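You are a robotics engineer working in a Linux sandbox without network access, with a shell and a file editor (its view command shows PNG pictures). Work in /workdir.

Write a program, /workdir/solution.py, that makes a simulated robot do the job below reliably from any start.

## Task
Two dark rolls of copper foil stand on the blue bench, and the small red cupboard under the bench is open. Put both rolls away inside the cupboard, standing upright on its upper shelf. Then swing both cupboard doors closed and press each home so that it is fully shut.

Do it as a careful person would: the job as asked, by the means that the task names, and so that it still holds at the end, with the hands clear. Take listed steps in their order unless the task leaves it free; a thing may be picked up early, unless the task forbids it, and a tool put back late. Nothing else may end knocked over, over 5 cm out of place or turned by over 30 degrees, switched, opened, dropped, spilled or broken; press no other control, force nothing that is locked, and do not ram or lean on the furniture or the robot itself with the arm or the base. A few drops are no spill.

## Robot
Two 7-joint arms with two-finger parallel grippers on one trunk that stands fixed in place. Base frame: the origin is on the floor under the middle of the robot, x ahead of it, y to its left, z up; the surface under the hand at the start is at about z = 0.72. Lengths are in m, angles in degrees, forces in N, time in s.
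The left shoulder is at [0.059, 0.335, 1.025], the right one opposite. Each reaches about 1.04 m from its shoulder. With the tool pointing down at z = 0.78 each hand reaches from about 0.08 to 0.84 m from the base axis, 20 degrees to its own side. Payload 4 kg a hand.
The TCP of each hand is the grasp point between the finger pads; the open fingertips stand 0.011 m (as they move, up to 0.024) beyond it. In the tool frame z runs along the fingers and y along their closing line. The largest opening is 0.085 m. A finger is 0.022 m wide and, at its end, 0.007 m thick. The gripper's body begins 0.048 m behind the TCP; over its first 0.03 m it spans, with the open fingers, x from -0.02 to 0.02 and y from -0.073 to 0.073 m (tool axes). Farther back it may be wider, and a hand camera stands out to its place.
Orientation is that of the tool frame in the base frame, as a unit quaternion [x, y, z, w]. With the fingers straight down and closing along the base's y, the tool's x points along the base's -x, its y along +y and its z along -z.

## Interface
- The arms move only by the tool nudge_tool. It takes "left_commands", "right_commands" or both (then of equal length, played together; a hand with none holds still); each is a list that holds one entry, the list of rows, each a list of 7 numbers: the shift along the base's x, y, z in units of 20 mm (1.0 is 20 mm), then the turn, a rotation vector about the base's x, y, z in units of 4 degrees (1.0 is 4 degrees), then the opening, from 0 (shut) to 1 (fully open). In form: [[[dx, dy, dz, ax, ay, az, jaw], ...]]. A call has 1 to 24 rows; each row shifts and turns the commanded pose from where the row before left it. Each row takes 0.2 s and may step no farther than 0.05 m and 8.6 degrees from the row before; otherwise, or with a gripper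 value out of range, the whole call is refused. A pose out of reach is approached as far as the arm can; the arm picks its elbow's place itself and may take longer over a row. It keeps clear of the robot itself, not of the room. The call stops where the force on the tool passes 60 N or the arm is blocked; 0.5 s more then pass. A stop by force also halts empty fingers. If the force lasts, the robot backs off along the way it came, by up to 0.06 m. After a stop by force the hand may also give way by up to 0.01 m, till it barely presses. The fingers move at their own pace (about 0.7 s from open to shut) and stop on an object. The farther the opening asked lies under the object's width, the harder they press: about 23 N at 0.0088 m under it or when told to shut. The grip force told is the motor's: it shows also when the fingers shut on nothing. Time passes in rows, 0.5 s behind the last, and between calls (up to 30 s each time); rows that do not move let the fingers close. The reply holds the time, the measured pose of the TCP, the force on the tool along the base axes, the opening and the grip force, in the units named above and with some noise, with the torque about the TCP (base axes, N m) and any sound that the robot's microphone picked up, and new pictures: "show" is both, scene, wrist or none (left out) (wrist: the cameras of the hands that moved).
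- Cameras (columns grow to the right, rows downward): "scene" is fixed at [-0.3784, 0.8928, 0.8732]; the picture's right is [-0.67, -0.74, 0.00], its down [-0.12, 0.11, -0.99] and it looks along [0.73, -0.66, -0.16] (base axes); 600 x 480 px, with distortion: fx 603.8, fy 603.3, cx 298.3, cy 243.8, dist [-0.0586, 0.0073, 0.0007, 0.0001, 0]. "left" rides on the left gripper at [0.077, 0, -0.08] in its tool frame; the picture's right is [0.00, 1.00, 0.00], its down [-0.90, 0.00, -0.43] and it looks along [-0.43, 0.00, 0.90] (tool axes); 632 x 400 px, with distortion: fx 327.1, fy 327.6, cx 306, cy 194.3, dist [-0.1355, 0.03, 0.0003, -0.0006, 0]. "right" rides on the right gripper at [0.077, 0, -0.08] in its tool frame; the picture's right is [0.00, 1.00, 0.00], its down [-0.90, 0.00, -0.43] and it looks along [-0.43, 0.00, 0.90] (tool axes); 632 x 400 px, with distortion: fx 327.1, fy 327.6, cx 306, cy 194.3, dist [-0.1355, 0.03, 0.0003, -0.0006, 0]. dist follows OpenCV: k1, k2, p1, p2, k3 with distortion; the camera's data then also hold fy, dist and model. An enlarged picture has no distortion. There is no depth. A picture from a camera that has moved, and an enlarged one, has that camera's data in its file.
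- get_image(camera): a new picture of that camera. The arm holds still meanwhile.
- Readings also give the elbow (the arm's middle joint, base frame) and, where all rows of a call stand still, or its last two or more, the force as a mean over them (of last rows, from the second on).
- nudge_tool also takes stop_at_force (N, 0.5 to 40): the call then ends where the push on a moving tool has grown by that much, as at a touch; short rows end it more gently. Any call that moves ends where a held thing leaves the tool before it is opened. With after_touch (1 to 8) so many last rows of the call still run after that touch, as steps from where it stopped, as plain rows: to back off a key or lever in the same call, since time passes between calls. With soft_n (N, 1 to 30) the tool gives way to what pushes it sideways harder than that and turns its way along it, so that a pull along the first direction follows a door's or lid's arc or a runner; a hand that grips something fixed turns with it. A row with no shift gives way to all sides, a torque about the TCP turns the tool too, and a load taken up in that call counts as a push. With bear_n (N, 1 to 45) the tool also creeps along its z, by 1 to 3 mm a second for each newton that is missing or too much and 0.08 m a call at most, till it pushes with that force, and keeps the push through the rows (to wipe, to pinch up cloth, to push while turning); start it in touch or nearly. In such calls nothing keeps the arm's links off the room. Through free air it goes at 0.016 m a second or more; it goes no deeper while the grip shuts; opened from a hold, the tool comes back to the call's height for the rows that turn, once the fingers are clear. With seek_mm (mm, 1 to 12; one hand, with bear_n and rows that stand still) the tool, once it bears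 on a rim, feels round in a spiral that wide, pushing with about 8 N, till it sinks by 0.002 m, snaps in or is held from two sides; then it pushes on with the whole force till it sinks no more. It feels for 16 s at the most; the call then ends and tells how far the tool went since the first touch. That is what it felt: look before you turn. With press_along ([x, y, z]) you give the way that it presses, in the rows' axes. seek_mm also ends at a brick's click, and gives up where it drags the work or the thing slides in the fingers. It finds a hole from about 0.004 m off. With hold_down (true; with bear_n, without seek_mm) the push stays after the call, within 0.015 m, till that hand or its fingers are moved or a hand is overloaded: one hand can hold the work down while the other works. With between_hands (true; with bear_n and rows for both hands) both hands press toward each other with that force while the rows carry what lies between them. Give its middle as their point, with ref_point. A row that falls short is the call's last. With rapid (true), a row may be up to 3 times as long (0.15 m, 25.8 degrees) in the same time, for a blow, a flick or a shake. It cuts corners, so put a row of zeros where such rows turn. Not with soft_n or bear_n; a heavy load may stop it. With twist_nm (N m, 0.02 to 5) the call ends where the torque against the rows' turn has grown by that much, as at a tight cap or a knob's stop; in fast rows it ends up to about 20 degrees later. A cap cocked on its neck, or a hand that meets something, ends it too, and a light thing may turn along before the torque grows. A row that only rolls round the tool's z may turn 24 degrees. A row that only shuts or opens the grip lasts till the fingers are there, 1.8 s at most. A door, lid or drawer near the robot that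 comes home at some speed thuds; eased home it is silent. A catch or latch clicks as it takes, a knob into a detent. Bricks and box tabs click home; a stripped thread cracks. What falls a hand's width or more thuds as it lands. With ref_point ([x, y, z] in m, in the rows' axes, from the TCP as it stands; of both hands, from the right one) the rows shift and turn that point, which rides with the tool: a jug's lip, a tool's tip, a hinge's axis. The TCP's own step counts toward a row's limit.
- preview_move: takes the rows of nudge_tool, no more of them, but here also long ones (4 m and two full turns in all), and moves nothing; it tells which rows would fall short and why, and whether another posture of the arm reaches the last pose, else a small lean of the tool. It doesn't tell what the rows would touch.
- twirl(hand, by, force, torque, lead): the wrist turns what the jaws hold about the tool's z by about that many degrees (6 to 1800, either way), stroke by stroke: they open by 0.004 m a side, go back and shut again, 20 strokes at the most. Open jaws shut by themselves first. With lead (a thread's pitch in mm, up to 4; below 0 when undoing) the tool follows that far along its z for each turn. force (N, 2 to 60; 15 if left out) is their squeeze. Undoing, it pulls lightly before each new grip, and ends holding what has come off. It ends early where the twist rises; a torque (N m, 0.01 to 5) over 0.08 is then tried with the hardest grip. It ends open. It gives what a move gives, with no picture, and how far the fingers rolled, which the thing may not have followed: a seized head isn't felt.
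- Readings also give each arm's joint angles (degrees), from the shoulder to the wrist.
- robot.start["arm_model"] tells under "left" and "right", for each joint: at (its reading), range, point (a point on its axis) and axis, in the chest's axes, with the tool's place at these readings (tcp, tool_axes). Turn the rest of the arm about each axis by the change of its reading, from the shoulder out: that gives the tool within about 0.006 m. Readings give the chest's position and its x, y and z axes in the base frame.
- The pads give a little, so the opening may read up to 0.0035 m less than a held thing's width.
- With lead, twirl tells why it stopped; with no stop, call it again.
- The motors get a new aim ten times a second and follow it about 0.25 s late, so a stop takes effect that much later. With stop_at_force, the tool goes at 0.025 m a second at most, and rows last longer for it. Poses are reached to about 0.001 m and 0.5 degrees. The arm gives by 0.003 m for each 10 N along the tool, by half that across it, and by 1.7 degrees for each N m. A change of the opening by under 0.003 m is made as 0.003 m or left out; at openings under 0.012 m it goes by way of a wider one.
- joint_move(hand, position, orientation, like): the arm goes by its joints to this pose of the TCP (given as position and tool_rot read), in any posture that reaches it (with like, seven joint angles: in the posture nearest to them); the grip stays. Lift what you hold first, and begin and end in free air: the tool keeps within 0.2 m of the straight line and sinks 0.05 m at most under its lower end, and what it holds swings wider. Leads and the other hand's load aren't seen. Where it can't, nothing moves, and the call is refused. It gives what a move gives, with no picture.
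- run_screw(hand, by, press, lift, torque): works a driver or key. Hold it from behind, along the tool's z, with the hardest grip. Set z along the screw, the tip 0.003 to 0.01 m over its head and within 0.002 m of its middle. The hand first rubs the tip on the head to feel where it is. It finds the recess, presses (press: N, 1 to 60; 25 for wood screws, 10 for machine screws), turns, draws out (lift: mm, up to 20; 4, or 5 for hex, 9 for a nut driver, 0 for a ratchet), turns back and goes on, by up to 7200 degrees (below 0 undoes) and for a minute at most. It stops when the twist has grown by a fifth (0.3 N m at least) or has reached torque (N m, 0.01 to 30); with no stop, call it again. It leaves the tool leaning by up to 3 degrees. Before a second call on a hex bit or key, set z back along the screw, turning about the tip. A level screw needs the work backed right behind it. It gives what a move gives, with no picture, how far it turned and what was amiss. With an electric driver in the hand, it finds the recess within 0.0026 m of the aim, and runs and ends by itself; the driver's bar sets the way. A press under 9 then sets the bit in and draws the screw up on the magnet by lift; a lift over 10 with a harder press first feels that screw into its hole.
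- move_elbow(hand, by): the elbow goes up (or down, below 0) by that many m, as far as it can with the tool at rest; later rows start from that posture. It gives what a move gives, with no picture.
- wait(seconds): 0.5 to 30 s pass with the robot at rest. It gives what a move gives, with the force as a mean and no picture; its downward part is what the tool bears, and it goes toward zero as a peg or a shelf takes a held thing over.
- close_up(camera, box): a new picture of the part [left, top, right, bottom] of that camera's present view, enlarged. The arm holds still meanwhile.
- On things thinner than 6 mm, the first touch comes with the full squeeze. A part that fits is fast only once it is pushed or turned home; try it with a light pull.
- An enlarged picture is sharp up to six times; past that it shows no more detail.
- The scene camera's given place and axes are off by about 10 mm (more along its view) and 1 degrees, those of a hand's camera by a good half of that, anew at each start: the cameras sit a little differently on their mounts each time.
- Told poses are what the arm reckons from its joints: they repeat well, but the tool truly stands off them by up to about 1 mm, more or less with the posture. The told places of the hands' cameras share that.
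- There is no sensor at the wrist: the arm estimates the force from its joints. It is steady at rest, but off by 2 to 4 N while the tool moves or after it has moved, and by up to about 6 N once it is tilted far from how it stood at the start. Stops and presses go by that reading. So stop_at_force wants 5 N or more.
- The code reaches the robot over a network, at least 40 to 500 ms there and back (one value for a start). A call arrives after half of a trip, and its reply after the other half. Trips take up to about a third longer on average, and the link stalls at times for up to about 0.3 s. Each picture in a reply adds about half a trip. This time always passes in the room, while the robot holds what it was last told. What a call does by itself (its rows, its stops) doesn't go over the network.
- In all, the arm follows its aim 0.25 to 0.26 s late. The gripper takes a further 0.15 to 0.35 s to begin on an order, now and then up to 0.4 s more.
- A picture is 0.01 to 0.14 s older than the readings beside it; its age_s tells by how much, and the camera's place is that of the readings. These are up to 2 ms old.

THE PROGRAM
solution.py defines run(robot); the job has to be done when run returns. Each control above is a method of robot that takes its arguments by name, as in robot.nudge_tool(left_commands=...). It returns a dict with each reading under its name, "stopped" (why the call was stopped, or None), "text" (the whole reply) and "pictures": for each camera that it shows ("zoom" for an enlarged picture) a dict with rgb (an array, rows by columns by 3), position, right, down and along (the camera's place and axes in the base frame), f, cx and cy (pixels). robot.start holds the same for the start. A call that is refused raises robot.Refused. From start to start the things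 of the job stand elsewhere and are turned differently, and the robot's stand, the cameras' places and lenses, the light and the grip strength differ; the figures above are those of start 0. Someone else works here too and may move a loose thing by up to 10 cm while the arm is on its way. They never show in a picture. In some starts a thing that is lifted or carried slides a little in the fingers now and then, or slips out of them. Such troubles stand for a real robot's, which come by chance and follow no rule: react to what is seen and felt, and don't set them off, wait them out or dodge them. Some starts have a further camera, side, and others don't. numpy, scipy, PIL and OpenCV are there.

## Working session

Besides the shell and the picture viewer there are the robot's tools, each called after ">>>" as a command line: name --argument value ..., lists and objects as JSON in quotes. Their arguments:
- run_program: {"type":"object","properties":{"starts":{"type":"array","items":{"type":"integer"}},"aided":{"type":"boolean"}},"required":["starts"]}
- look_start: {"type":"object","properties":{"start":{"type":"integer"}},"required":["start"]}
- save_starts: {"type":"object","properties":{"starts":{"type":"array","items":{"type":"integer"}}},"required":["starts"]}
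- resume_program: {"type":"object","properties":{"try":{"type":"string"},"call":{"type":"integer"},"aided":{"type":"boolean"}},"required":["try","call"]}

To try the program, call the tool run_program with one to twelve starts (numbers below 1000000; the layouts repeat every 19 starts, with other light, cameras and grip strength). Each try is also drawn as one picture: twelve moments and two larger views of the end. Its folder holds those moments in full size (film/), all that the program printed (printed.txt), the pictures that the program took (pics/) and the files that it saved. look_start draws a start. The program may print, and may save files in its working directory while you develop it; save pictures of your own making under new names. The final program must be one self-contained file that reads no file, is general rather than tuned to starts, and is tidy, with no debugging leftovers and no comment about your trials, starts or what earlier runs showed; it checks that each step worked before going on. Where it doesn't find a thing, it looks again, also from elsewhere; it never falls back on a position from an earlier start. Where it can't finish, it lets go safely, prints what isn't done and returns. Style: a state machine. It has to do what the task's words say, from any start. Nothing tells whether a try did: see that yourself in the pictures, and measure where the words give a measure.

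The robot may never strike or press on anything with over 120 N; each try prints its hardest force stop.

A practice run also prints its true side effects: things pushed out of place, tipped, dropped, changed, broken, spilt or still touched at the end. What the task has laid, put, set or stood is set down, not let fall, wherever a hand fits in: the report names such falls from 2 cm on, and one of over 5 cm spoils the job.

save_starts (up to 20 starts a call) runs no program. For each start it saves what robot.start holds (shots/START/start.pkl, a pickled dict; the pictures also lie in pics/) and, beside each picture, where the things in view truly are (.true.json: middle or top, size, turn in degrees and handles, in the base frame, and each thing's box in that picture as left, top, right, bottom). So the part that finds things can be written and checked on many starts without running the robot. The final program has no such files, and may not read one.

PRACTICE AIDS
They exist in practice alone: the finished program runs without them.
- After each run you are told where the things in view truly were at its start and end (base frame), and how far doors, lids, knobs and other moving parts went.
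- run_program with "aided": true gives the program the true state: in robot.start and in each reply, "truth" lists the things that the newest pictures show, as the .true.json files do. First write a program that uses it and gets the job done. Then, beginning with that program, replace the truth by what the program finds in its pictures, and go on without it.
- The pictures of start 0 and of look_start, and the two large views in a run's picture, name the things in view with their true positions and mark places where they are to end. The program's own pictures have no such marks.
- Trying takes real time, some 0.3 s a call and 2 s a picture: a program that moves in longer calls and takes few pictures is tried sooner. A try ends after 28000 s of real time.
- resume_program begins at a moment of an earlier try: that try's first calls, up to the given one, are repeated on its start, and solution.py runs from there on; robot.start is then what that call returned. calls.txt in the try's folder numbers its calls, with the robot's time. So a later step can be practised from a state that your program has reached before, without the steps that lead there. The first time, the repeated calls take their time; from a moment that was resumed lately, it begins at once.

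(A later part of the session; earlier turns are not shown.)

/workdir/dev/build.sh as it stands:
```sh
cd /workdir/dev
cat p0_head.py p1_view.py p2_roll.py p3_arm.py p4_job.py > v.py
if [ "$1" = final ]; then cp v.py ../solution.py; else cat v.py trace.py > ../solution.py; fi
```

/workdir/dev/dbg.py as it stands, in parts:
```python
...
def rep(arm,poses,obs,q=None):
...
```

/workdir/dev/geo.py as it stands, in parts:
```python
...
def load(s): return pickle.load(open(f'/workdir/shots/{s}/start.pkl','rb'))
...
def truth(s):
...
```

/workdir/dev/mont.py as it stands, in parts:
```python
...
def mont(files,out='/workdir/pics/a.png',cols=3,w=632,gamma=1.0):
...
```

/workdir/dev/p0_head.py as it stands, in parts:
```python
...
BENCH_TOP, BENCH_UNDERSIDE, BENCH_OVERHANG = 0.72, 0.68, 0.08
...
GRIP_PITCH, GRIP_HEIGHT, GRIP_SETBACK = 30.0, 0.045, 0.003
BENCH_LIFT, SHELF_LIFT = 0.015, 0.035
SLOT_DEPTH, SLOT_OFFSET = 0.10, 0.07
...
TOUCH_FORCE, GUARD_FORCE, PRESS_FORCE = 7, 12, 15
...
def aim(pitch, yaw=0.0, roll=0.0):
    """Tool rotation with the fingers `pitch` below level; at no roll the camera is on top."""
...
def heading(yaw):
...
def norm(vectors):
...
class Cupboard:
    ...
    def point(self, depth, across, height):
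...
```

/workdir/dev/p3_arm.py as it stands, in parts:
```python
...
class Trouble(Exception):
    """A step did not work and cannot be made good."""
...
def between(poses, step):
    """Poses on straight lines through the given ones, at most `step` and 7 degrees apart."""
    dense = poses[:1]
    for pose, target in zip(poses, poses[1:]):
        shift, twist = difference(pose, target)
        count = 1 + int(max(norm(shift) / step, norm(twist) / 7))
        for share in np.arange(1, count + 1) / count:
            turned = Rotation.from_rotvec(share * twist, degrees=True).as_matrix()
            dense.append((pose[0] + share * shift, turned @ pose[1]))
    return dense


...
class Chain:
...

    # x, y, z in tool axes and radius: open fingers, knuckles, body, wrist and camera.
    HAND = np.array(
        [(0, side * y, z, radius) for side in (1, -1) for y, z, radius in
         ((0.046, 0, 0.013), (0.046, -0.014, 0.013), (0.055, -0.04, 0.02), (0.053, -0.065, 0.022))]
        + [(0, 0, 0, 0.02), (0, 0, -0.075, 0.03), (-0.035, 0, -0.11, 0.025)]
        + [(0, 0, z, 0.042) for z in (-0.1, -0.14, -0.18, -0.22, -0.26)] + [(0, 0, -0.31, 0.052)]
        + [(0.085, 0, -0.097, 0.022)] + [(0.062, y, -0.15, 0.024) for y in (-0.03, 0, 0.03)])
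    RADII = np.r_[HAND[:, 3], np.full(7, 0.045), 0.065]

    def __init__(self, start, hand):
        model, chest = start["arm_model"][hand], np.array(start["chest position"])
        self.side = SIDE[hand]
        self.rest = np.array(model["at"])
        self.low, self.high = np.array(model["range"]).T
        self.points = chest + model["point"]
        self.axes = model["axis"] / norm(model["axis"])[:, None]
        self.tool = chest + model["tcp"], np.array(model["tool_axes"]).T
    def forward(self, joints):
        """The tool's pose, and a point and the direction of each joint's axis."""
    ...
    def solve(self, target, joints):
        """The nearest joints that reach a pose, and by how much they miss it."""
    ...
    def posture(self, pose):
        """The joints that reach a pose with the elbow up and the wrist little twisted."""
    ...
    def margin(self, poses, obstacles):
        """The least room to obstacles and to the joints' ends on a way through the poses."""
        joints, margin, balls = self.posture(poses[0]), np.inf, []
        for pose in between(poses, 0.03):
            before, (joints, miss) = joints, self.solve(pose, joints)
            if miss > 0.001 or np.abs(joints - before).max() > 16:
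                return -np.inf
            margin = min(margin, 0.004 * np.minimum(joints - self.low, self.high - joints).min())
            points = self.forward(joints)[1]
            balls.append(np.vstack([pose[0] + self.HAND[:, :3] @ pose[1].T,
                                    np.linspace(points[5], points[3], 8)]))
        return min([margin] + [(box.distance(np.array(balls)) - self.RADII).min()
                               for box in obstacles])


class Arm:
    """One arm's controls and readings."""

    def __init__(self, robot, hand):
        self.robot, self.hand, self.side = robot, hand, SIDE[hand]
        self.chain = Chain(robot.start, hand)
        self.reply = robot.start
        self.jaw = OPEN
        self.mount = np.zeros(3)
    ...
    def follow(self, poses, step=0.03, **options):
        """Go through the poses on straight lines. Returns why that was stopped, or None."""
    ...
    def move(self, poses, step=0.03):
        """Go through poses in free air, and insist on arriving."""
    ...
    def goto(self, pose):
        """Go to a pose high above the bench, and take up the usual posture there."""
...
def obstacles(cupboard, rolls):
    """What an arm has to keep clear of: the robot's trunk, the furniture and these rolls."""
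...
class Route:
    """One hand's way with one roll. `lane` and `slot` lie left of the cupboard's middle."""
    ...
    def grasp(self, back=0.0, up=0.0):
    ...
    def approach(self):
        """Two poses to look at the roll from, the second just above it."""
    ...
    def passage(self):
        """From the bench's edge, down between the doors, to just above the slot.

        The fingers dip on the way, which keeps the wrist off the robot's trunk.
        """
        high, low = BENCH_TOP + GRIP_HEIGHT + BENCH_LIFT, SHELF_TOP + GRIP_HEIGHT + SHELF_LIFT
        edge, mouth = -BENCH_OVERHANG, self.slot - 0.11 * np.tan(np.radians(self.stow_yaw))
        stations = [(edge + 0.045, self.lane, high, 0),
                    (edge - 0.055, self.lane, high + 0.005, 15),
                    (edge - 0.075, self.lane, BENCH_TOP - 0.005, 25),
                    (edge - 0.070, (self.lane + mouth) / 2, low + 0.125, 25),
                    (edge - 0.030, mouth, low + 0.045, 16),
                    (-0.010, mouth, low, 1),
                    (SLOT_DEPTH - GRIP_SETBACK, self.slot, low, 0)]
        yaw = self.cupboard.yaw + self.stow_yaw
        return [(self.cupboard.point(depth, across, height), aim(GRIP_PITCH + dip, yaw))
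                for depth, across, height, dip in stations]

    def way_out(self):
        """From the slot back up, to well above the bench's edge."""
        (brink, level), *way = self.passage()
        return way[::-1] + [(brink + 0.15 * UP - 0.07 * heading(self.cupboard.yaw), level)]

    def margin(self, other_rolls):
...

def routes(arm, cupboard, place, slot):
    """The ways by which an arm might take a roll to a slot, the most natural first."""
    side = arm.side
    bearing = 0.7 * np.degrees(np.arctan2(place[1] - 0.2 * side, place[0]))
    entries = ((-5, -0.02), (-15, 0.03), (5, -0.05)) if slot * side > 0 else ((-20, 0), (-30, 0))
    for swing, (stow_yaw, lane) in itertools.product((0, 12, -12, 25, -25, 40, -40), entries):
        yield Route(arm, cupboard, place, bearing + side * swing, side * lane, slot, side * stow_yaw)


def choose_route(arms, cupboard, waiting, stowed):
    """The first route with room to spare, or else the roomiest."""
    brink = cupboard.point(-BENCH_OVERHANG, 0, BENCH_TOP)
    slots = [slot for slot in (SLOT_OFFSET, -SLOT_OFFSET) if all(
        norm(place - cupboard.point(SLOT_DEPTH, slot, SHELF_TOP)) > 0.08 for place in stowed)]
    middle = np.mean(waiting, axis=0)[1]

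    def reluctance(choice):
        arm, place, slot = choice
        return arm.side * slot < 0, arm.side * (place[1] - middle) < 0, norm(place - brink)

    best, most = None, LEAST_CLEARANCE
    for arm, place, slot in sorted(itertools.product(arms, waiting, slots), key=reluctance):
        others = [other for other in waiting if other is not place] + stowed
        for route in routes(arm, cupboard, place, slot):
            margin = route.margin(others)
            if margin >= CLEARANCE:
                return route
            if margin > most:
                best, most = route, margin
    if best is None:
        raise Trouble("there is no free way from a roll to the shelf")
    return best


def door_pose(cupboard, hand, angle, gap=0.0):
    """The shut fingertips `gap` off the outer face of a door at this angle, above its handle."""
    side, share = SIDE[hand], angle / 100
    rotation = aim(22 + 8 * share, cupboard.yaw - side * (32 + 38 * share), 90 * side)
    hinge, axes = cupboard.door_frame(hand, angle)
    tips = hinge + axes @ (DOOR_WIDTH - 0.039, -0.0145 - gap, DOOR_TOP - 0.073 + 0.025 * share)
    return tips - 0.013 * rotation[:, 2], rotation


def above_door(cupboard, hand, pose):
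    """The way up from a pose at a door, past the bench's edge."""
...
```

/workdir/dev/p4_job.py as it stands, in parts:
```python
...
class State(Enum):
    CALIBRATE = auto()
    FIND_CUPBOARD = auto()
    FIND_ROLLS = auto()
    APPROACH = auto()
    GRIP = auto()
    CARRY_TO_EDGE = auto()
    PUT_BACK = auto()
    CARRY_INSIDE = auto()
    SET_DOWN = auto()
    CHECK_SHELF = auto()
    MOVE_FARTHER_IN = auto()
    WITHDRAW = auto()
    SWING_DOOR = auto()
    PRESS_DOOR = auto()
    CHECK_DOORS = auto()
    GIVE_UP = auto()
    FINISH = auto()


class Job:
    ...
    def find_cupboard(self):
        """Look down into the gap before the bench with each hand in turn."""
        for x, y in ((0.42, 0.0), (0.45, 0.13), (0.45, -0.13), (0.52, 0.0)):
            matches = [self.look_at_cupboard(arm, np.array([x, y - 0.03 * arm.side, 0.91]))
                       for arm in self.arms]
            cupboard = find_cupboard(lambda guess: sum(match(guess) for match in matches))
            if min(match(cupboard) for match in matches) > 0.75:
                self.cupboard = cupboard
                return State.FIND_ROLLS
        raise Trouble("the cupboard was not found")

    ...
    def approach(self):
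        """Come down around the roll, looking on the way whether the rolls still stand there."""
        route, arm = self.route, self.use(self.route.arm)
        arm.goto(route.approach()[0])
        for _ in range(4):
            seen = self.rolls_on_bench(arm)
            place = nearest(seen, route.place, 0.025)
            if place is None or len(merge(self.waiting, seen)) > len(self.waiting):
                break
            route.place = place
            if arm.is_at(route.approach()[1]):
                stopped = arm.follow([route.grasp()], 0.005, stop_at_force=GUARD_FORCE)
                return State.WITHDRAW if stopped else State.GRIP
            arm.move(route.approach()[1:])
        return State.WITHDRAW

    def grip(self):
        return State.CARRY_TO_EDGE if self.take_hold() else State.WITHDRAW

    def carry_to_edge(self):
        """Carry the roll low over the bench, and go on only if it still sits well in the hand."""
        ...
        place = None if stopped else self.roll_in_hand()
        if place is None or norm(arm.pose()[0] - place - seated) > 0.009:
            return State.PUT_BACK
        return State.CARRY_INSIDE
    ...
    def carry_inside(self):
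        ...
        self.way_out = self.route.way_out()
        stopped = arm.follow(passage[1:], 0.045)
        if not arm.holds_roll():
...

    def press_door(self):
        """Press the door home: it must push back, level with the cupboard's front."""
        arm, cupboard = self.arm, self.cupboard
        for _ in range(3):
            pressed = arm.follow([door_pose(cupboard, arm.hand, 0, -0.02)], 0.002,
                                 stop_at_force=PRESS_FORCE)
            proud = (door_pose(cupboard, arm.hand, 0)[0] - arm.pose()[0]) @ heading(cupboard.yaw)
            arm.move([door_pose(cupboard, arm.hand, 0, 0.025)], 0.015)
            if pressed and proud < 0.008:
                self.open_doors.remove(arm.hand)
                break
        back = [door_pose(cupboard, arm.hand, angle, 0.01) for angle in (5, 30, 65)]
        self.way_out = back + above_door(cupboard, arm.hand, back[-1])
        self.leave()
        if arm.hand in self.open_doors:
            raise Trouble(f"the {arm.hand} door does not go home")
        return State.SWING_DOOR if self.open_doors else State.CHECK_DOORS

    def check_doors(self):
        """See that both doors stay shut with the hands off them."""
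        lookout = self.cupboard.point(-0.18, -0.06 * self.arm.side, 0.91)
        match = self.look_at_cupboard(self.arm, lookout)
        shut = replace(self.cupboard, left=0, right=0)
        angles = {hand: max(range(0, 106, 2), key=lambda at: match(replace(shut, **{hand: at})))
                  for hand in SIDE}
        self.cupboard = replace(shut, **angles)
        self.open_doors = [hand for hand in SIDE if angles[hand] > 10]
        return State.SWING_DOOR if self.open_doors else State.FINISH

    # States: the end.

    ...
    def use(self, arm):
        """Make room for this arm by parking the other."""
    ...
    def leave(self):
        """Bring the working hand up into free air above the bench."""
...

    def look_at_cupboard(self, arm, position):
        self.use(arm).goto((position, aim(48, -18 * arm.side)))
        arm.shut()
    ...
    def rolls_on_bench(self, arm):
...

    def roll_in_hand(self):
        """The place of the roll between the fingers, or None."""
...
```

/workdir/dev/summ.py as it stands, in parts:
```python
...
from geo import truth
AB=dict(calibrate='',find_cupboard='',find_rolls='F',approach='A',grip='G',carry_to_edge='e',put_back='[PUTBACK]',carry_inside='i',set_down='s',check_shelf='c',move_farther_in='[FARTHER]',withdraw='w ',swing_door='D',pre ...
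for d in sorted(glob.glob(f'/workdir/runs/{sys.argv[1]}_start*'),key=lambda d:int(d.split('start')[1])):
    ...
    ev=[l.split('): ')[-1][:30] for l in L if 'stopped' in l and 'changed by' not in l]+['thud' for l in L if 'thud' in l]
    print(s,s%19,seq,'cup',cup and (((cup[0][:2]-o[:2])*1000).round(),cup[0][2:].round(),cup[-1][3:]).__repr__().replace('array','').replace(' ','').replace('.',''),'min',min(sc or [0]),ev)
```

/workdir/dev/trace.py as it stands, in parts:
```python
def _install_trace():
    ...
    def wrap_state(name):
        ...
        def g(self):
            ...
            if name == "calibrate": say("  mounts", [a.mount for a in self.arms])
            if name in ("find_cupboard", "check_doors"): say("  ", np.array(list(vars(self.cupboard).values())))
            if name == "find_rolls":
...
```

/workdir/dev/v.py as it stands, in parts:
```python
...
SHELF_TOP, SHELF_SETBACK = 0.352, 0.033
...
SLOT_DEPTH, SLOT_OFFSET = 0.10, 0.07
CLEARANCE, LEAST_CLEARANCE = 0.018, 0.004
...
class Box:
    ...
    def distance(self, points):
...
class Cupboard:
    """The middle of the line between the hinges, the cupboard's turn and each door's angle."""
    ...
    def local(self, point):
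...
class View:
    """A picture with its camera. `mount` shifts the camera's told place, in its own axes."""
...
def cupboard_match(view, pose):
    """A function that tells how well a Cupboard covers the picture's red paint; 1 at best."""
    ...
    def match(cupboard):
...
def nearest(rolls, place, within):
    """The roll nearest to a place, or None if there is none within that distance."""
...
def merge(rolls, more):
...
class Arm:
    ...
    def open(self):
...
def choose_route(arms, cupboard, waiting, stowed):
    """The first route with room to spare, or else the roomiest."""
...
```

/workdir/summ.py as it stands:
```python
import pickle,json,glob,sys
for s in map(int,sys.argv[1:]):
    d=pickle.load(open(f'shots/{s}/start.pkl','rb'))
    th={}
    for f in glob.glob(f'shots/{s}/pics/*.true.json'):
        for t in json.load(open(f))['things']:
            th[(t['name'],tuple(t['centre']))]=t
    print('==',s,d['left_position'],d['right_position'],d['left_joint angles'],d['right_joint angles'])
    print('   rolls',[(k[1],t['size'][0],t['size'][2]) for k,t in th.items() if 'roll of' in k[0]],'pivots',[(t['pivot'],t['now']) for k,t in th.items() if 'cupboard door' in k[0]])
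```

```bash
cd /workdir/dev; python3 summ.py 008
cat > tr.sh <<'E'
#!/bin/sh
# tr.sh rundir pattern before after
sed 's/array//g; s/  */ /g; s/stopped in row//; s/the force on the tool changed.*/TOUCH/' /workdir/runs/$1/trace.txt | grep -B${3:-0} -A${4:-3} "$2" | cut -c1-200
E
chmod +x tr.sh; ./tr.sh 008_start2 carry_inside 9 3;  ./tr.sh 008_start9 "== approach" 1 12 | head -40
```

```text
2 2 FAw FAGe[PUTBACK]w FAGeicw FAGeiscw F[GIVEUP]. cup (([-0,1]),([0,100,98]),([1001505,983294])) min 0.51 ['the held thing left the tool; ', 'thud']
4 4 FAw FAGeiscw FAGeiscw DpDpk. cup (([1,-5]),([0,102,97]),([0,0])) min 0.56 []
5 5 FAGeiscw FAGeiscw DpDpkDpk. cup (([-0,1]),([0,99,99]),([2,2])) min 0.56 []
6 6 FAw FAGe[PUTBACK]w FAGeiscw FAGeiscw DpDpk. cup (([1,-1]),([0,100,98]),([0,0])) min 0.51 []
7 7 FAw FAGeiscw FAGeiscw DpDpk. cup (([2,-2]),([-0,99,99]),([0,0])) min 0.53 []
9 9 FAGe[PUTBACK]w FAGeiscw FAGeiscw DpDpkDpkDpkDpkDpkDpkDpkDpkDpkDpkDpkDpkDpk. cup (([2,3]),([-0,99,100]),([0,0])) min 0.45 []
11 11 FAGeiscw FAGeiscw DpDpk. cup (([4,-5]),([-0,99,98]),([0,0])) min 0.41 []
12 12 FAGeiscw FAGeiscw DpDpk. cup (([4,3]),([0,99,100]),([0,0])) min 0.49 []
14 14 FAGeiscw FAw FAGeiscw DpDpk. cup (([2,1]),([0,99,99]),([6,6])) min 0.49 []
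17 17 FAGeiscw FAGe[PUTBACK]w FAGeiscw DpDpk. cup (([3,1]),([-1,99,100]),([0,0])) min 0.48 []
 n20 l 123.9 [ 0.5544 -0.049 0.7656] [ 52. 60. 0. 116. -36. -57. 2.] F [-1. -0.1 1.1] w 0.0853 0.0 
== grip left 123.9
 shot 17
 rolls [(([ 0.5585, -0.0502, 0.7192]), 0.7)]
 n2 l 127.1 [ 0.5543 -0.0492 0.7657] [ 52. 60. 0. 116. -36. -57. 2.] F [-1. -0.5 0.3] w 0.0597 22.9 
== carry_to_edge left 127.1
 n3 l 128.6 [ 0.5446 -0.0485 0.779 ] [ 62. 59. 5. 111. -60. -51. 8.] F [ 1.1 -1.7 -1.5] w 0.0597 22.3 
 shot 18
 rolls [(([ 0.5497, -0.0489, 0.7328]), 0.72)]
== carry_inside left 128.6
 n18 l 131.5 [ 0.426 -0.0469 0.7035] [ 61. 55. -2. 114. -73. -32. 19.] F [ 1.4 -1.4 1.3] w 0.0 16.0  6 (left hand): the held thing left the tool; the commanded p thud
== check_shelf left 131.5
 n14 l 135.1 [0.5691 0.0509 0.4319] [ 50. 107. 4. 82. -41. -62. -11.] F [-0.6 -0.3 -0.3] w 0.0 17.1 
--
 n20 l 198.5 [ 0.7146 -0.1944 0.7638] [ 46. 70. -1. 71. -52. -30. 35.] F [ 1.2 -0.7 0.4] w 0.0847 0.1 
== grip left 198.5
 shot 31
 rolls [(([ 0.718 , -0.1956, 0.7188]), 0.67)]
 n2 l 201.9 [ 0.7142 -0.1949 0.7643] [ 46. 70. -1. 72. -52. -30. 35.] F [ 1.3 -0.4 0. ] w 0.0592 22.8 
== carry_to_edge left 201.9
 n9 l 204.5 [ 0.5442 -0.0483 0.7801] [ 55. 59. -5. 111. -59. -58. 13.] F [ 0.8 0. -2.7] w 0.0592 22.8 
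 shot 32
 rolls [(([ 0.5484, -0.0483, 0.7345]), 0.72)]
== carry_inside left 204.5
 n18 l 209.9 [0.6773 0.0414 0.4323] [ 39. 107. 3. 66. -37. -52. 2.] F [-0.4 0.6 -2.5] w 0.0592 22.7 
== set_down left 209.9
 n19 l 214.0 [0.6795 0.0394 0.4005] [ 39. 113. 3. 57. -39. -51. 4.] F [-0.3 -0.7 -1.4] w 0.0592 22.2  16 (left hand): TOUCH
 waiting [([0.6602, 0.0646, 0.72 ]), ([ 0.544 , -0.0393, 0.72 ])] route right [ 0.544 -0.0393 0.72 ] 12 0.02 -0.07 5
== approach right 75.9
 jm l 80.5 [0.4594 0.5798 1.0496] [-15. -2. 20. 136. 24. -10. -20.] F [1.2 0.2 0.8] w 0.0851 0.1 
 jm r 85.7 [ 0.4722 -0.0535 0.9354] [ 57. 28. 2. 139. -51. -51. 11.] F [-1.4 -3. 1.1] w 0.0848 0.1 
 shot 9
 rolls [(([ 0.54 , -0.0427, 0.72 ]), 0.67), (([0.658 , 0.0621, 0.72 ]), 0.61)]
 n3 r 88.3 [ 0.4938 -0.0524 0.849 ] [ 52. 46. -0. 138. -40. -63. -2.] F [-2.5 -2.1 0.6] w 0.0848 0.1 
 shot 10
 rolls [(([0.6576, 0.0613, 0.72 ]), 0.63), (([ 0.5393, -0.0437, 0.72 ]), 0.69)]
 n19 r 94.2 [ 0.5353 -0.0456 0.7651] [ 48. 61. 1. 129. -32. -68. -7.] F [-2.3 -2.7 1.9] w 0.0848 0.1 
== grip right 94.2
 shot 11
 rolls [(([ 0.5384, -0.0446, 0.72 ]), 0.73)]
 n2 r 97.7 [ 0.5352 -0.0455 0.7655] [ 48. 61. 1. 129. -32. -68. -7.] F [-2. -2.3 2.3] w 0.0591 24.2 
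--
 waiting [([ 0.6464, -0.0297, 0.72 ]), ([0.5488, 0.0409, 0.72 ])] route left [0.5488 0.0409 0.72 ] -11 -0.02 0.07 -5
== approach right 123.5
 jm r 132.3 [ 0.4597 -0.5801 1.0502] [-24. -2. 11. 135. 21. -10. -18.] F [-2.9 -0.1 0.2] w 0.0851 0.1 
 jm l 137.4 [0.4772 0.0554 0.9353] [ 56. 28. 1. 139. -50. -51. 12.] F [0.3 0.7 0. ] w 0.0851 0.1 
 shot 18
 rolls [(([0.5477, 0.0455, 0.72 ]), 0.7), (([ 0.6409, -0.0316, 0.72 ]), 0.64)]
 n3 l 139.9 [0.5007 0.0548 0.8492] [ 51. 46. 0. 137. -39. -62. -2.] F [ 0.5 -0.8 -0.2] w 0.0851 0.1 
 shot 19
 rolls [(([ 0.6421, -0.032 , 0.72 ]), 0.68), (([0.5482, 0.0461, 0.72 ]), 0.72)]
 n20 l 146.1 [0.5451 0.0469 0.7654] [ 47. 60. 2. 128. -32. -66. -7.] F [ 0.2 -0.6 0.4] w 0.0851 0.0 
== grip left 146.1
 shot 20
 rolls [(([0.5478, 0.0465, 0.721 ]), 0.7)]
 n2 l 149.6 [0.5449 0.0464 0.7656] [ 47. 60. 2. 128. -32. -66. -7.] F [ 0.1 -0.3 0.2] w 0.0591 24.4 
--
 waiting [([ 0.6416, -0.0358, 0.72 ])] route right [ 0.6416 -0.0358 0.72 ] 10 0.02 -0.07 5
== approach left 178.3
 jm l 182.9 [0.4599 0.58 1.0502] [-22. -2. 12. 135. 22. -10. -19.] F [0.3 0.2 0.5] w 0.0851 0.0 
 jm r 187.4 [ 0.57 -0.048 0.9351] [ 44. 32. 0. 126. -45. -42. 18.] F [-1. -3. 1.8] w 0.0851 0.1 
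 shot 25
 rolls [(([ 0.6426, -0.0318, 0.72 ]), 0.68)]
 n3 r 190.1 [ 0.5951 -0.0406 0.8502] [ 41. 47. -1. 123. -36. -52. 8.] F [-1.8 -2.5 0.8] w 0.0851 0.1 
 shot 26
 rolls [(([ 0.6418, -0.0328, 0.72 ]), 0.72)]
 n20 r 196.1 [ 0.6389 -0.0334 0.7637] [ 38. 61. -1. 113. -30. -55. 4.] F [-2.4 -2.3 2.5] w 0.0851 0.1 
```

```bash
cd /workdir/dev; cat > t_chk.py <<'E'
from v import *
import pickle,glob,re,sys
from mont import mont
np.set_printoptions(precision=2,suppress=True,linewidth=200)
ims=[]
for d in sorted(glob.glob('../runs/00[78]_*')):
    L=open(d+'/trace.txt').read().split('\n');S=pickle.load(open(d+'/shots.pkl','rb'))
    i=[k for k,l in enumerate(L) if l.startswith('== check_doors')]
    if not i:continue
    c=Cupboard(*[np.array(l.strip(' []').split(),float) for l in L if re.match(r'   \[',l)][0])
    n,h,m,p,pose,w=[s for s in S if s[0]>i[0]][0];v=View(p,m);f=cupboard_match(v,pose);sh=replace(c,left=0,right=0)
    A=(0,4,8,12,20,30,50,80,100)
    print(d[-8:],np.array([f(replace(sh,left=a)) for a in A]),np.array([f(replace(sh,right=a)) for a in A]))
    if d.endswith(('t5','t9','t0','t13')):
        r,g,b=np.moveaxis(v.soft,-1,0);red=(r-g-1.5*np.maximum(g-b,0)-np.maximum(b-g-.1*r,0))/(r+10)
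        ims+=[v.rgb.astype(np.uint8)[80:330],cv2.applyColorMap(np.clip(red*500,0,255).astype(np.uint8),cv2.COLORMAP_JET)[80:330,:,::-1].copy()]
mont(ims,cols=2,w=632)
E
python3 t_chk.py; ./tr.sh 008_start9 "^ \[" 0 0 | grep -v '^--' | head -5;  ./tr.sh 008_start5 "^ \[" 0 0 | grep -v '^--'
```

```text
7_start0 [0.85 0.86 0.86 0.85 0.84 0.84 0.84 0.66 0.54] [0.85 0.86 0.85 0.84 0.83 0.81 0.67 0.45 0.38]
_start13 [0.85 0.85 0.85 0.84 0.83 0.83 0.83 0.67 0.55] [0.85 0.85 0.85 0.84 0.82 0.81 0.67 0.45 0.39]
_start11 [0.91 0.9  0.89 0.89 0.88 0.88 0.89 0.68 0.54] [0.91 0.9  0.89 0.87 0.85 0.85 0.65 0.43 0.36]
_start12 [0.93 0.93 0.92 0.92 0.92 0.92 0.92 0.71 0.58] [0.93 0.92 0.91 0.9  0.88 0.87 0.7  0.47 0.4 ]
_start14 [0.84 0.85 0.85 0.85 0.84 0.84 0.83 0.64 0.54] [0.84 0.85 0.85 0.84 0.82 0.81 0.65 0.44 0.37]
_start17 [0.87 0.87 0.86 0.86 0.86 0.85 0.85 0.67 0.56] [0.87 0.86 0.85 0.84 0.82 0.82 0.65 0.44 0.38]
8_start4 [0.89 0.88 0.87 0.86 0.83 0.81 0.84 0.65 0.54] [0.89 0.88 0.87 0.86 0.84 0.83 0.63 0.42 0.35]
8_start5 [0.88 0.88 0.88 0.87 0.87 0.87 0.88 0.71 0.58] [0.88 0.88 0.87 0.86 0.84 0.83 0.69 0.47 0.4 ]
8_start6 [0.88 0.88 0.87 0.86 0.85 0.85 0.86 0.68 0.56] [0.88 0.88 0.87 0.85 0.84 0.83 0.68 0.46 0.39]
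8_start7 [0.9  0.9  0.89 0.88 0.87 0.87 0.89 0.7  0.57] [0.9  0.9  0.89 0.88 0.86 0.85 0.68 0.45 0.39]
8_start9 [0.9  0.9  0.9  0.9  0.89 0.89 0.9  0.73 0.6 ] [0.9  0.9  0.89 0.88 0.86 0.85 0.69 0.46 0.4 ]
 [ 0.5815 0.0234 -0.4412 98.9443 100.3591]
 [ 0.5815 0.0234 -0.4412 60. 0. ]
 [ 0.5815 0.0234 -0.4412 2. 60. ]
 [ 0.5815 0.0234 -0.4412 60. 0. ]
 [ 0.5815 0.0234 -0.4412 4. 60. ]
 [ 0.6298 0.0208 0.1002 98.5289 99.0795]
 [ 0.6298 0.0208 0.1002 58. 2. ]
 [0.6298 0.0208 0.1002 2. 2. ]
```

View /workdir/pics/a.png

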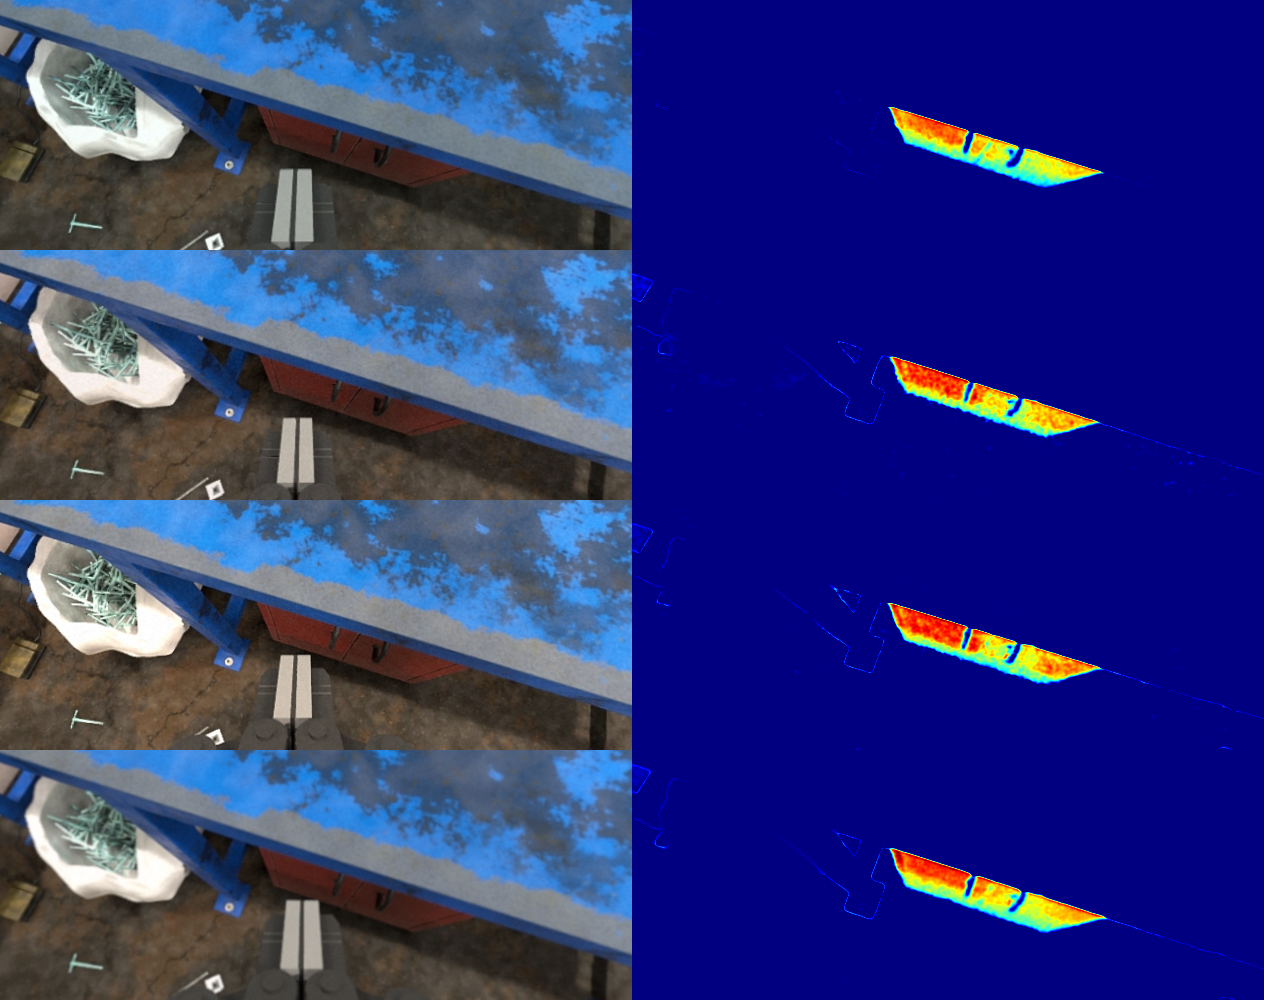

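```bash
cd /workdir/dev; cat > seat.py <<'E'
import sys,glob,re,numpy as np
from geo import truth
for d in sorted(glob.glob(f'/workdir/runs/{sys.argv[1]}_start*'),key=lambda d:int(d.split('start')[1])):
    s=int(d.split('start')[1]);o=truth(s)[1];out=[];st=''
    for l in open(d+'/trace.txt'):
        if l.startswith('=='): st=l.split()[1]
        m=re.match(r'\s+(n\d+|jm) [lr] [\d.]+ \[([^\]]+)\]',l)
        if m:
            p=np.array(m[2].split(),float)
            if st=='press_door' and 'changed' in l: out.append('P%.0f'%((o[0]-p[0]-.0247)*1000))
        m=re.search(r'rolls \[\(array\(\[([^\]]+)\]',l)
        if m and st in('carry_to_edge','set_down'):
            r=(np.array(m[1].split(','),float)-p+[-.003,0,.045])*1000;out.append('%s(%.0f,%.0f)'%('e' if st[0]=='c' else 's',r[0],r[2]))
    print(s,' '.join(out))
E
python3 seat.py '00[78]'
```

```text
0 e(2,-0) s(1,-0) e(1,-2) s(2,-2) P1 P1
2 e(10,-17) e(2,-1) e(1,-1) s(3,-4)
4 e(2,-2) s(2,-10) e(0,1) s(-0,1) P1 P1
5 e(1,-1) s(1,-7) e(-1,-3) s(-1,-3) P1 P1 P1
6 e(1,-16) e(-1,-1) s(-1,-1) e(0,2) s(0,2) P0 P-0
7 e(-1,-2) s(0,-3) e(-1,1) s(-1,1) P2 P1
9 e(-1,-17) e(0,-1) s(2,-6) e(-0,0) s(-1,0) P-0 P1 P-0 P1 P-0 P1 P-0 P1 P-0 P1 P-0 P1 P-0 P1
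11 e(1,-1) s(0,1) e(-0,0) s(-1,0) P1 P1
12 e(-0,0) s(1,-4) e(-1,0) s(-1,0) P1 P1
13 e(4,-18) e(0,-1) s(1,-5) e(1,-0) s(1,-3) P1 P1
14 e(1,-2) s(1,-2) e(-0,0) s(-0,1) P1 P1
17 e(-2,1) s(-2,1) e(1,-15) e(1,1) s(-1,-1) P1 P1
```

```bash
cd /workdir/dev; python3 - <<'E'
s=open('p0_head.py').read()
s=s.replace("BENCH_LIFT, SHELF_LIFT = 0.015, 0.035","BENCH_LIFT, SHELF_LIFT = 0.015, 0.02")
open('p0_head.py','w').write(s)
s=open('p3_arm.py').read()
s=s.replace("at most `step` and 7 degrees apart","at most `step` and 8 degrees apart").replace("norm(twist) / 7","norm(twist) / 8")
a=s.index("        edge, mouth =");b=s.index("    def way_out")
s=s[:a]+'''        edge = -BENCH_OVERHANG
        depths = (edge + 0.045, edge - 0.048, edge - 0.075, edge - 0.073, edge - 0.053, -0.072, 0.005,
                  SLOT_DEPTH - GRIP_SETBACK)
        heights = (high, *np.linspace(high + 0.003, low + 0.095, 4), low + 0.035, low + 0.009, low)
        mouth = self.slot - 0.09 * np.tan(np.radians(self.stow_yaw))
        lanes = (self.lane, *np.linspace(self.lane, mouth, 6), self.slot)
        dips = (0, 14, 25, 25, 21, 10, 1, 0)
        yaw = self.cupboard.yaw + self.stow_yaw
        return [(self.cupboard.point(depth, lane, height), aim(GRIP_PITCH + dip, yaw))
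                for depth, lane, height, dip in zip(depths, lanes, heights, dips)]

'''+s[b:]
s=s.replace("(0, 12, -12, 25, -25, 40, -40)","swings").replace("    for swing, (stow_yaw","    swings = sorted(range(-72, 73, 12), key=abs)\n    for swing, (stow_yaw")
open('p3_arm.py','w').write(s)

s=open('p4_job.py').read()
a=s.index("        for _ in range(4):\n            seen");b=s.index("    def grip(self)")
s=s[:a]+'''        if not self.route_still_holds():
            return State.WITHDRAW
        arm.move(route.approach()[1:])
        if not self.route_still_holds():
            return State.WITHDRAW
        stopped = arm.follow([route.approach()[1], route.grasp()], 0.005, stop_at_force=GUARD_FORCE)
        return State.WITHDRAW if stopped else State.GRIP

'''+s[b:]
s=s.replace('''    def roll_in_hand(self):''','''    def route_still_holds(self):
        """Look again: is the roll about where the route expects it, and the way still free?"""
        seen = self.rolls_on_bench(self.arm)
        place = nearest(seen, self.route.place, 0.025)
        if place is None:
            return False
        self.route.place = place
        others = [roll for roll in merge(seen, self.waiting) if roll is not place]
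        return self.route.margin(others + self.stowed) > 0

    def roll_in_hand(self):''')
s=s.replace("passage[1:], 0.045)","passage[1:], 0.0495)").replace("seated) > 0.009","seated) > 0.008")
a=s.index("    def press_door");b=s.index("    # States: the end.")
s=s[:a]+'''    def press_door(self):
        """Press the door home: it must push back, level with the cupboard's front."""
        arm, cupboard = self.arm, self.cupboard
        back = [door_pose(cupboard, arm.hand, angle, 0.01) for angle in (5, 30, 65)]
        self.way_out = back + above_door(cupboard, arm.hand, back[-1])
        for _ in range(3):
            pressed = arm.follow([door_pose(cupboard, arm.hand, 0, -0.02)], 0.002,
                                 stop_at_force=PRESS_FORCE)
            proud = (door_pose(cupboard, arm.hand, 0)[0] - arm.pose()[0]) @ heading(cupboard.yaw)
            arm.move(back[:1], 0.015)
            if pressed and proud < 0.012:
                self.leave()
                return State.CHECK_DOOR
        raise Trouble(f"the {arm.hand} door does not go home")

    def check_door(self):
        """See, from the hinge's side, that the door stays shut with the hand off it."""
        arm, cupboard = self.arm, self.cupboard
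        lookout = cupboard.point(-0.2, 0.24 * arm.side, 0.93), aim(45, cupboard.yaw - 85 * arm.side)
        match = self.look_at_cupboard(arm, lookout)
        shut, *ajar = [replace(cupboard, **{arm.hand: angle}) for angle in (0, *range(10, 106, 5))]
        self.cupboard = max(ajar, key=match)
        if match(self.cupboard) < match(shut) + 0.01:
            self.cupboard = shut
            self.open_doors.remove(arm.hand)
        return State.SWING_DOOR if self.open_doors else State.FINISH

'''+s[b:]
s=s.replace("CHECK_DOORS = auto","CHECK_DOOR = auto")
s=s.replace('''    def look_at_cupboard(self, arm, position):
        self.use(arm).goto((position, aim(48, -18 * arm.side)))''','''    def look_at_cupboard(self, arm, pose):
        self.use(arm).goto(pose)''')
s=s.replace('''            matches = [self.look_at_cupboard(arm, np.array([x, y - 0.03 * arm.side, 0.91]))
                       for arm in self.arms]
''','''            matches = []
            for arm in self.arms:
                lookout = np.array([x, y - 0.03 * arm.side, 0.91]), aim(48, -18 * arm.side)
                matches.append(self.look_at_cupboard(arm, lookout))
''')
open('p4_job.py','w').write(s)
s=open('trace.py').read().replace('"check_doors"','"check_door"');open('trace.py','w').write(s)
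s=open('summ.py').read().replace("check_doors='k'","check_doors='k',check_door='k'").replace("cup[-1][3:]","cup[-1][3:].round()");open('summ.py','w').write(s)
E
sh build.sh; python3 t_plan.py | cut -c1-150
cat > t_p2.py <<'E'
from dbg import *
c=Cupboard(.58,.02,0,100,100);rt=Route(A['left'],c,np.array([.675,.2,.72]),0,-.02,.07,-5)
P=rt.passage();print([round(norm(b[0]-a[0]),4) for a,b in zip(P,P[1:])],len(between(P,.0495))-1)
rep(rt.arm,P,obstacles(c,[]))
for px,cy in itertools.product((.58,.68),(-.13,0,.13)):
    c=Cupboard(px,cy,0,100,100);print(px,cy,A['left'].chain.posture((c.point(-.2,.24,.93),aim(45,-85))).round())
E
python3 t_p2.py
```

```text
0 [0.58 0.02] l [0.675 0.201] y0 l-0.02 s0.07 y-5 m0.022 | r [ 0.673 -0.243] y-3 l0.02 s-0.07 y5 m0.022 0.3
1 [ 0.58 -0.03] r [ 0.699 -0.057] y8 l0.02 s-0.07 y5 m0.022 | l [0.63  0.249] y15 l-0.02 s0.07 y-5 m0.022 0.6
2 [ 0.58 -0.03] l [ 0.594 -0.183] y-23 l-0.02 s0.07 y-5 m0.022 | r [ 0.718 -0.196] y0 l0.02 s-0.07 y5 m0.022 0.3
3 [0.63 0.02] r [ 0.632 -0.116] y5 l0.02 s-0.07 y5 m0.023 | l [0.679 0.151] y-3 l-0.02 s0.07 y-5 m0.023 0.2
4 [ 0.63 -0.03] l [0.684 0.173] y-2 l-0.02 s0.07 y-5 m0.021 | r [0.738 0.08 ] y15 l0.02 s-0.07 y5 m0.023 1.4
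5 [0.63 0.02] r [ 0.684 -0.205] y-0 l0.02 s-0.07 y5 m0.023 | l [0.735 0.256] y3 l-0.02 s0.07 y-5 m0.023 0.2
6 [ 0.63 -0.08] l [0.652 0.096] y-6 l-0.02 s0.07 y-5 m0.023 | r [ 0.784 -0.407] y-10 l0.02 s-0.07 y5 m0.023 0.2
7 [0.63 0.02] r [0.604 0.008] y13 l0.02 s-0.07 y5 m0.023 | l [0.755 0.115] y-4 l-0.02 s0.07 y-5 m0.023 0.2
8 [ 0.58 -0.03] r [ 0.61  -0.129] y5 l0.02 s-0.07 y5 m0.022 | l [0.688 0.174] y-2 l-0.02 s0.07 y-5 m0.022 0.3
9 [0.58 0.02] r [ 0.538 -0.044] y11 l0.02 s-0.07 y5 m0.019 | l [0.654 0.06 ] y-8 l-0.02 s0.07 y-5 m0.022 0.3
10 [ 0.63 -0.03] l [ 0.627 -0.046] y-15 l-0.02 s0.07 y-5 m0.023 | r [ 0.687 -0.307] y-6 l0.02 s-0.07 y5 m0.023 0.3
11 [0.58 0.02] l [0.533 0.056] y1 l-0.02 s0.07 y-5 m0.021 | r [ 0.55  -0.117] y-6 l0.02 s-0.07 y5 m0.022 0.6
12 [0.63 0.02] r [ 0.677 -0.179] y1 l0.02 s-0.07 y5 m0.023 | l [0.594 0.296] y30 l-0.02 s0.07 y-5 m0.023 0.6
13 [0.63 0.02] l [0.583 0.264] y28 l-0.02 s0.07 y-5 m0.023 | r [ 0.609 -0.304] y-19 l0.02 s-0.07 y5 m0.020 0.7
14 [ 0.58 -0.03] r [0.542 0.057] y18 l0.02 s-0.07 y5 m0.022 | l [0.651 0.094] y-6 l-0.02 s0.07 y-5 m0.022 0.2
15 [ 0.58 -0.03] r [0.608 0.028] y14 l0.02 s-0.07 y5 m0.022 | l [0.656 0.273] y4 l-0.02 s0.07 y-5 m0.022 0.2
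16 [0.63 0.07] l [0.756 0.257] y3 l-0.02 s0.07 y-5 m0.023 | r [ 0.649 -0.253] y-3 l0.02 s-0.07 y5 m0.022 0.3
17 [0.63 0.12] r [0.759 0.049] y13 l0.02 s-0.07 y5 m0.023 | l [0.676 0.386] y11 l-0.02 s0.07 y-5 m0.023 0.2
18 [0.68 0.07] r [ 0.634 -0.007] y12 l0.02 s-0.07 y5 m0.023 | l [0.814 0.049] y-7 l-0.02 s0.07 y-5 m0.023 0.2
[np.float64(0.093), np.float64(0.0963), np.float64(0.0925), np.float64(0.0946), np.float64(0.0878), np.float64(0.0836), np.float64(0.0928)] 14
   start [ 54.  58.   0. 119. -51. -58.   3.]
   [0.452 0.    0.783] [ 58.  48.  -5. 124. -64. -45.  12.] dq 4 miss 0.0000 [(0.041, 'bench', 8), (0.096, 'top', 8)]
   [0.425 0.02  0.693] [ 52.  56.  -8. 124. -56. -40.   6.] dq 2 miss 0.0000 [(0.044, 'bench', 8), (0.118, 'trunk', 28)]
   [0.427 0.039 0.602] [ 48.  71.  -9. 121. -44. -49.  -4.] dq 4 miss 0.0000 [(0.038, 'bench', 17), (0.082, 'slab', 15)]
   [0.447 0.059 0.512] [ 47.  87.  -7. 112. -37. -58.  -9.] dq 4 miss 0.0000 [(0.022, 'slab', 16), (0.031, 'bench', 17)]
   [0.508 0.078 0.452] [ 46. 100.  -2.  98. -34. -66. -12.] dq 5 miss 0.0000 [(0.026, 'slab', 16), (0.047, 'bench', 17)]
   [0.585 0.098 0.426] [ 42. 108.   4.  84. -33. -67. -11.] dq 5 miss 0.0000 [(0.024, 'dL', 6), (0.043, 'wL', 6)]
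   [0.677 0.09  0.417] [ 37. 109.   8.  68. -32. -54.  -6.] dq 4 miss 0.0000 [(0.023, 'dL', 6), (0.04, 'wL', 6)]
0.58 -0.13 [  1.  20.   0. 130. 113. -50. -41.]
0.58 0 [-23.  22.   0. 125. 130. -62. -35.]
0.58 0.13 [-41.  28.   0. 113. 143. -73. -32.]
0.68 -0.13 [  0.  29.   0. 112. 119. -54. -51.]
0.68 0 [-18.  31.   0. 108. 130. -65. -45.]
0.68 0.13 [-33.  36.   0.  97. -40.  76. 139.]
```

```bash
cd /workdir/dev; cat > t_stress.py <<'E'
from dbg import *
rng=np.random.default_rng(int(sys.argv[1]));arms=list(A.values());n=0;T=[];TR={s:truth(s) for s in range(19)}
for it in range(130):
    tr,o=TR[it%19];c=Cupboard(o[0]+rng.normal()*.002,o[1]+rng.normal()*.003,rng.normal()*.3,99+rng.normal(),99+rng.normal())
    w=[t-[0,0,.042] for t in tr];k=rng.integers(2);w[k]=w[k]+heading(rng.uniform(0,360))*rng.uniform(.06,.1)
    if norm(w[0]-w[1])<.065 or c.local(w[k])[0]<-.06:continue
    st=[];t=time.time();w0=[c.local(p)[:2] for p in w];n+=1
    try:
        while w:
            rt=choose_route(arms,c,w,st);w=[p for p in w if p is not rt.place];m=rt.margin(w+st)
            if m<.017 or abs(rt.pick_yaw)>60:print(it%19,o[:2],w0,len(st),rt.arm.hand,round(rt.pick_yaw),rt.slot,round(m,3))
            st.append(c.point(SLOT_DEPTH,rt.slot,SHELF_TOP))
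    except Trouble: print('FAIL',it%19,o[:2],w0,len(st))
    T.append(time.time()-t)
print(n,np.sort(T)[-5:])
E
export OMP_NUM_THREADS=1 OPENBLAS_NUM_THREADS=1; (python3 t_stress.py 1 > o1.txt &  python3 t_stress.py 2 > o2.txt; wait); cat o1.txt o2.txt | sed 's/array//g'
```

```text
9 [0.58 0.02] [([0.015, 0.01 ]), ([-0.041, -0.066])] 0 left -5 0.07 0.005
118 [ 0.957  4.044  4.08   4.328 13.423]
FAIL 9 [0.58 0.02] [([ 0.012, -0.014]), ([-0.045, -0.064])] 0
FAIL 14 [ 0.58 -0.03] [([0.019, 0.039]), ([-0.043,  0.086])] 0
2 [ 0.58 -0.03] [([ 0.016, -0.15 ]), ([ 0.079, -0.127])] 0 left 1 -0.07 0.012
111 [ 8.732  9.975 11.167 13.001 13.198]
```

```bash
cd /workdir/dev; python3 - <<'E'
s=open('p3_arm.py').read()
a=s.index("        joints, margin, balls =");b=s.index("class Arm:")
s=s[:a]+'''        def room(centres, radii):
            return min((box.distance(np.array(centres)) - radii).min() for box in obstacles)

        dense = between(poses, 0.03)
        margin = room([p + self.HAND[:, :3] @ rotation.T for p, rotation in dense], self.HAND[:, 3])
        if margin < 0:
            return margin
        joints, forearm = self.posture(poses[0]), []
        for pose in dense:
            before, (joints, miss) = joints, self.solve(pose, joints)
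            if miss > 0.001 or np.abs(joints - before).max() > 16:
                return -np.inf
            margin = min(margin, 0.004 * np.minimum(joints - self.low, self.high - joints).min())
            points = self.forward(joints)[1]
            forearm.append(np.linspace(points[5], points[3], len(self.FOREARM)))
        return min(margin, room(forearm, self.FOREARM))


'''+s[b:]
s=s.replace("    RADII = np.r_[HAND[:, 3], np.full(7, 0.045), 0.065]\n","    # Radii from the wrist to the elbow.\n    FOREARM = np.r_[np.full(7, 0.045), 0.065]\n")
a=s.index("    entries = (");b=s.index("def choose_route")
s=s[:a]+'''    straight_back = np.clip(cupboard.local(place)[1], -0.13, 0.13)
    lanes = (-0.02 * side, 0.03 * side, -0.06 * side, straight_back, 0.1 * side, -0.11 * side)
    stow_yaws = (-5, -15, 5) if slot * side > 0 else (-20, -30)
    swings = sorted(range(-72, 73, 12), key=abs)
    choices = itertools.product(enumerate(swings), enumerate(lanes), enumerate(stow_yaws))
    for (_, swing), (_, lane), (_, stow_yaw) in sorted(choices, key=lambda c: sum(n for n, _ in c)):
        yield Route(arm, cupboard, place, bearing + side * swing, lane, slot, side * stow_yaw)


'''+s[b:]
open('p3_arm.py','w').write(s)
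E
sh build.sh; export OMP_NUM_THREADS=1 OPENBLAS_NUM_THREADS=1; (python3 t_stress.py 1 > o1.txt &  python3 t_stress.py 2 > o2.txt; wait;python3 t_stress.py 3 >> o1.txt &  python3 t_stress.py 4 >> o2.txt; wait); cat o1.txt o2.txt | sed 's/array//g'; python3 t_plan.py | grep -v "l-0.02 s0.07 y-5.*l0.02 s-0.07 y5\|l0.02 s-0.07 y5.*l-0.02 s0.07 y-5"
```

```text
118 [0.947 0.985 1.198 1.515 3.157]
4 [ 0.63 -0.03] [([0.053, 0.198]), ([0.018, 0.138])] 0 left 55 0.07 0.015
2 [ 0.58 -0.03] [([ 0.073, -0.17 ]), ([ 0.139, -0.162])] 0 right 12 -0.07 0.011
9 [0.58 0.02] [([-0.021,  0.012]), ([-0.043, -0.071])] 0 left -71 0.07 0.023
103 [ 1.621 16.832 19.865 22.523 26.046]
9 [0.58 0.02] [([ 0.012, -0.014]), ([-0.045, -0.064])] 0 left 55 0.07 0.017
14 [ 0.58 -0.03] [([0.019, 0.039]), ([-0.043,  0.086])] 0 right -6 -0.07 0.012
2 [ 0.58 -0.03] [([ 0.016, -0.15 ]), ([ 0.079, -0.127])] 0 left 13 0.07 0.012
111 [11.914 14.482 18.526 20.318 28.215]
105 [ 1.222  1.246  1.317  1.654 10.793]
4 [ 0.63 -0.03] r [0.738 0.08 ] y63 l-0.1 s-0.07 y5 m0.020 | l [0.684 0.173] y-2 l-0.02 s0.07 y-5 m0.023 2.3
```

```bash
cd /workdir/dev; python3 - <<'E'
s=open('p3_arm.py').read()
a=s.index("def routes(");b=s.index("def door_pose")
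s=s[:a]+'''def routes(arm, cupboard, place, slot):
    """The ways by which an arm might take a roll to a slot, each with how awkward it is."""
    side, (depth, across, _) = arm.side, cupboard.local(place)
    bearing = 0.7 * np.degrees(np.arctan2(place[1] - 0.2 * side, place[0]))
    lanes = (-0.02, 0.03, -0.06, np.clip(side * across, -0.13, 0.13), 0.1, -0.11)
    stow_yaws = {-5: 0, -15: 1, 5: 2} if slot * side > 0 else {-20: 6, -30: 7}
    for swing, lane, stow_yaw in itertools.product(range(-6, 7), lanes, stow_yaws):
        cost = abs(swing) + lanes.index(lane) + stow_yaws[stow_yaw] + 5 * (depth + abs(across))
        yield cost, Route(arm, cupboard, place, bearing - 12 * side * swing,
                          side * lane, slot, side * stow_yaw)


def choose_route(arms, cupboard, waiting, stowed):
    """The least awkward route with room to spare, or else the roomiest."""
    slots = [slot for slot in (SLOT_OFFSET, -SLOT_OFFSET)
             if nearest(stowed, cupboard.point(SLOT_DEPTH, slot, SHELF_TOP), 0.08) is None]
    middle, choices = np.mean(waiting, axis=0)[1], []
    for arm, place, slot in itertools.product(arms, waiting, slots):
        crossing = 3 if arm.side * (place[1] - middle) < 0 else 0
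        choices += [(cost + crossing, route) for cost, route in routes(arm, cupboard, place, slot)]
    best, most = None, LEAST_CLEARANCE
    for _, route in sorted(choices, key=lambda choice: choice[0]):
        margin = route.margin([roll for roll in waiting if roll is not route.place] + stowed)
        if margin >= CLEARANCE:
            return route
        if margin > most:
            best, most = route, margin
    if best is None:
        raise Trouble("there is no free way from a roll to the shelf")
    return best


'''+s[b:]
open('p3_arm.py','w').write(s)
E
sh build.sh; export OMP_NUM_THREADS=1 OPENBLAS_NUM_THREADS=1; (python3 t_stress.py 5 > o1.txt &  python3 t_stress.py 2 > o2.txt; wait); cat o1.txt o2.txt | sed 's/array//g'; python3 t_plan.py | grep -v "l-0.02 s0.07 y-5.*l0.02 s-0.07 y5\|l0.02 s-0.07 y5.*l-0.02 s0.07 y-5"
```

```text
105 [0.468 0.553 2.382 3.413 6.557]
9 [0.58 0.02] [([ 0.012, -0.014]), ([-0.045, -0.064])] 0 left 55 0.07 0.017
14 [ 0.58 -0.03] [([0.019, 0.039]), ([-0.043,  0.086])] 0 right -6 -0.07 0.012
2 [ 0.58 -0.03] [([ 0.016, -0.15 ]), ([ 0.079, -0.127])] 0 left 13 0.07 0.012
111 [ 7.869 10.758 12.117 13.246 19.861]
```

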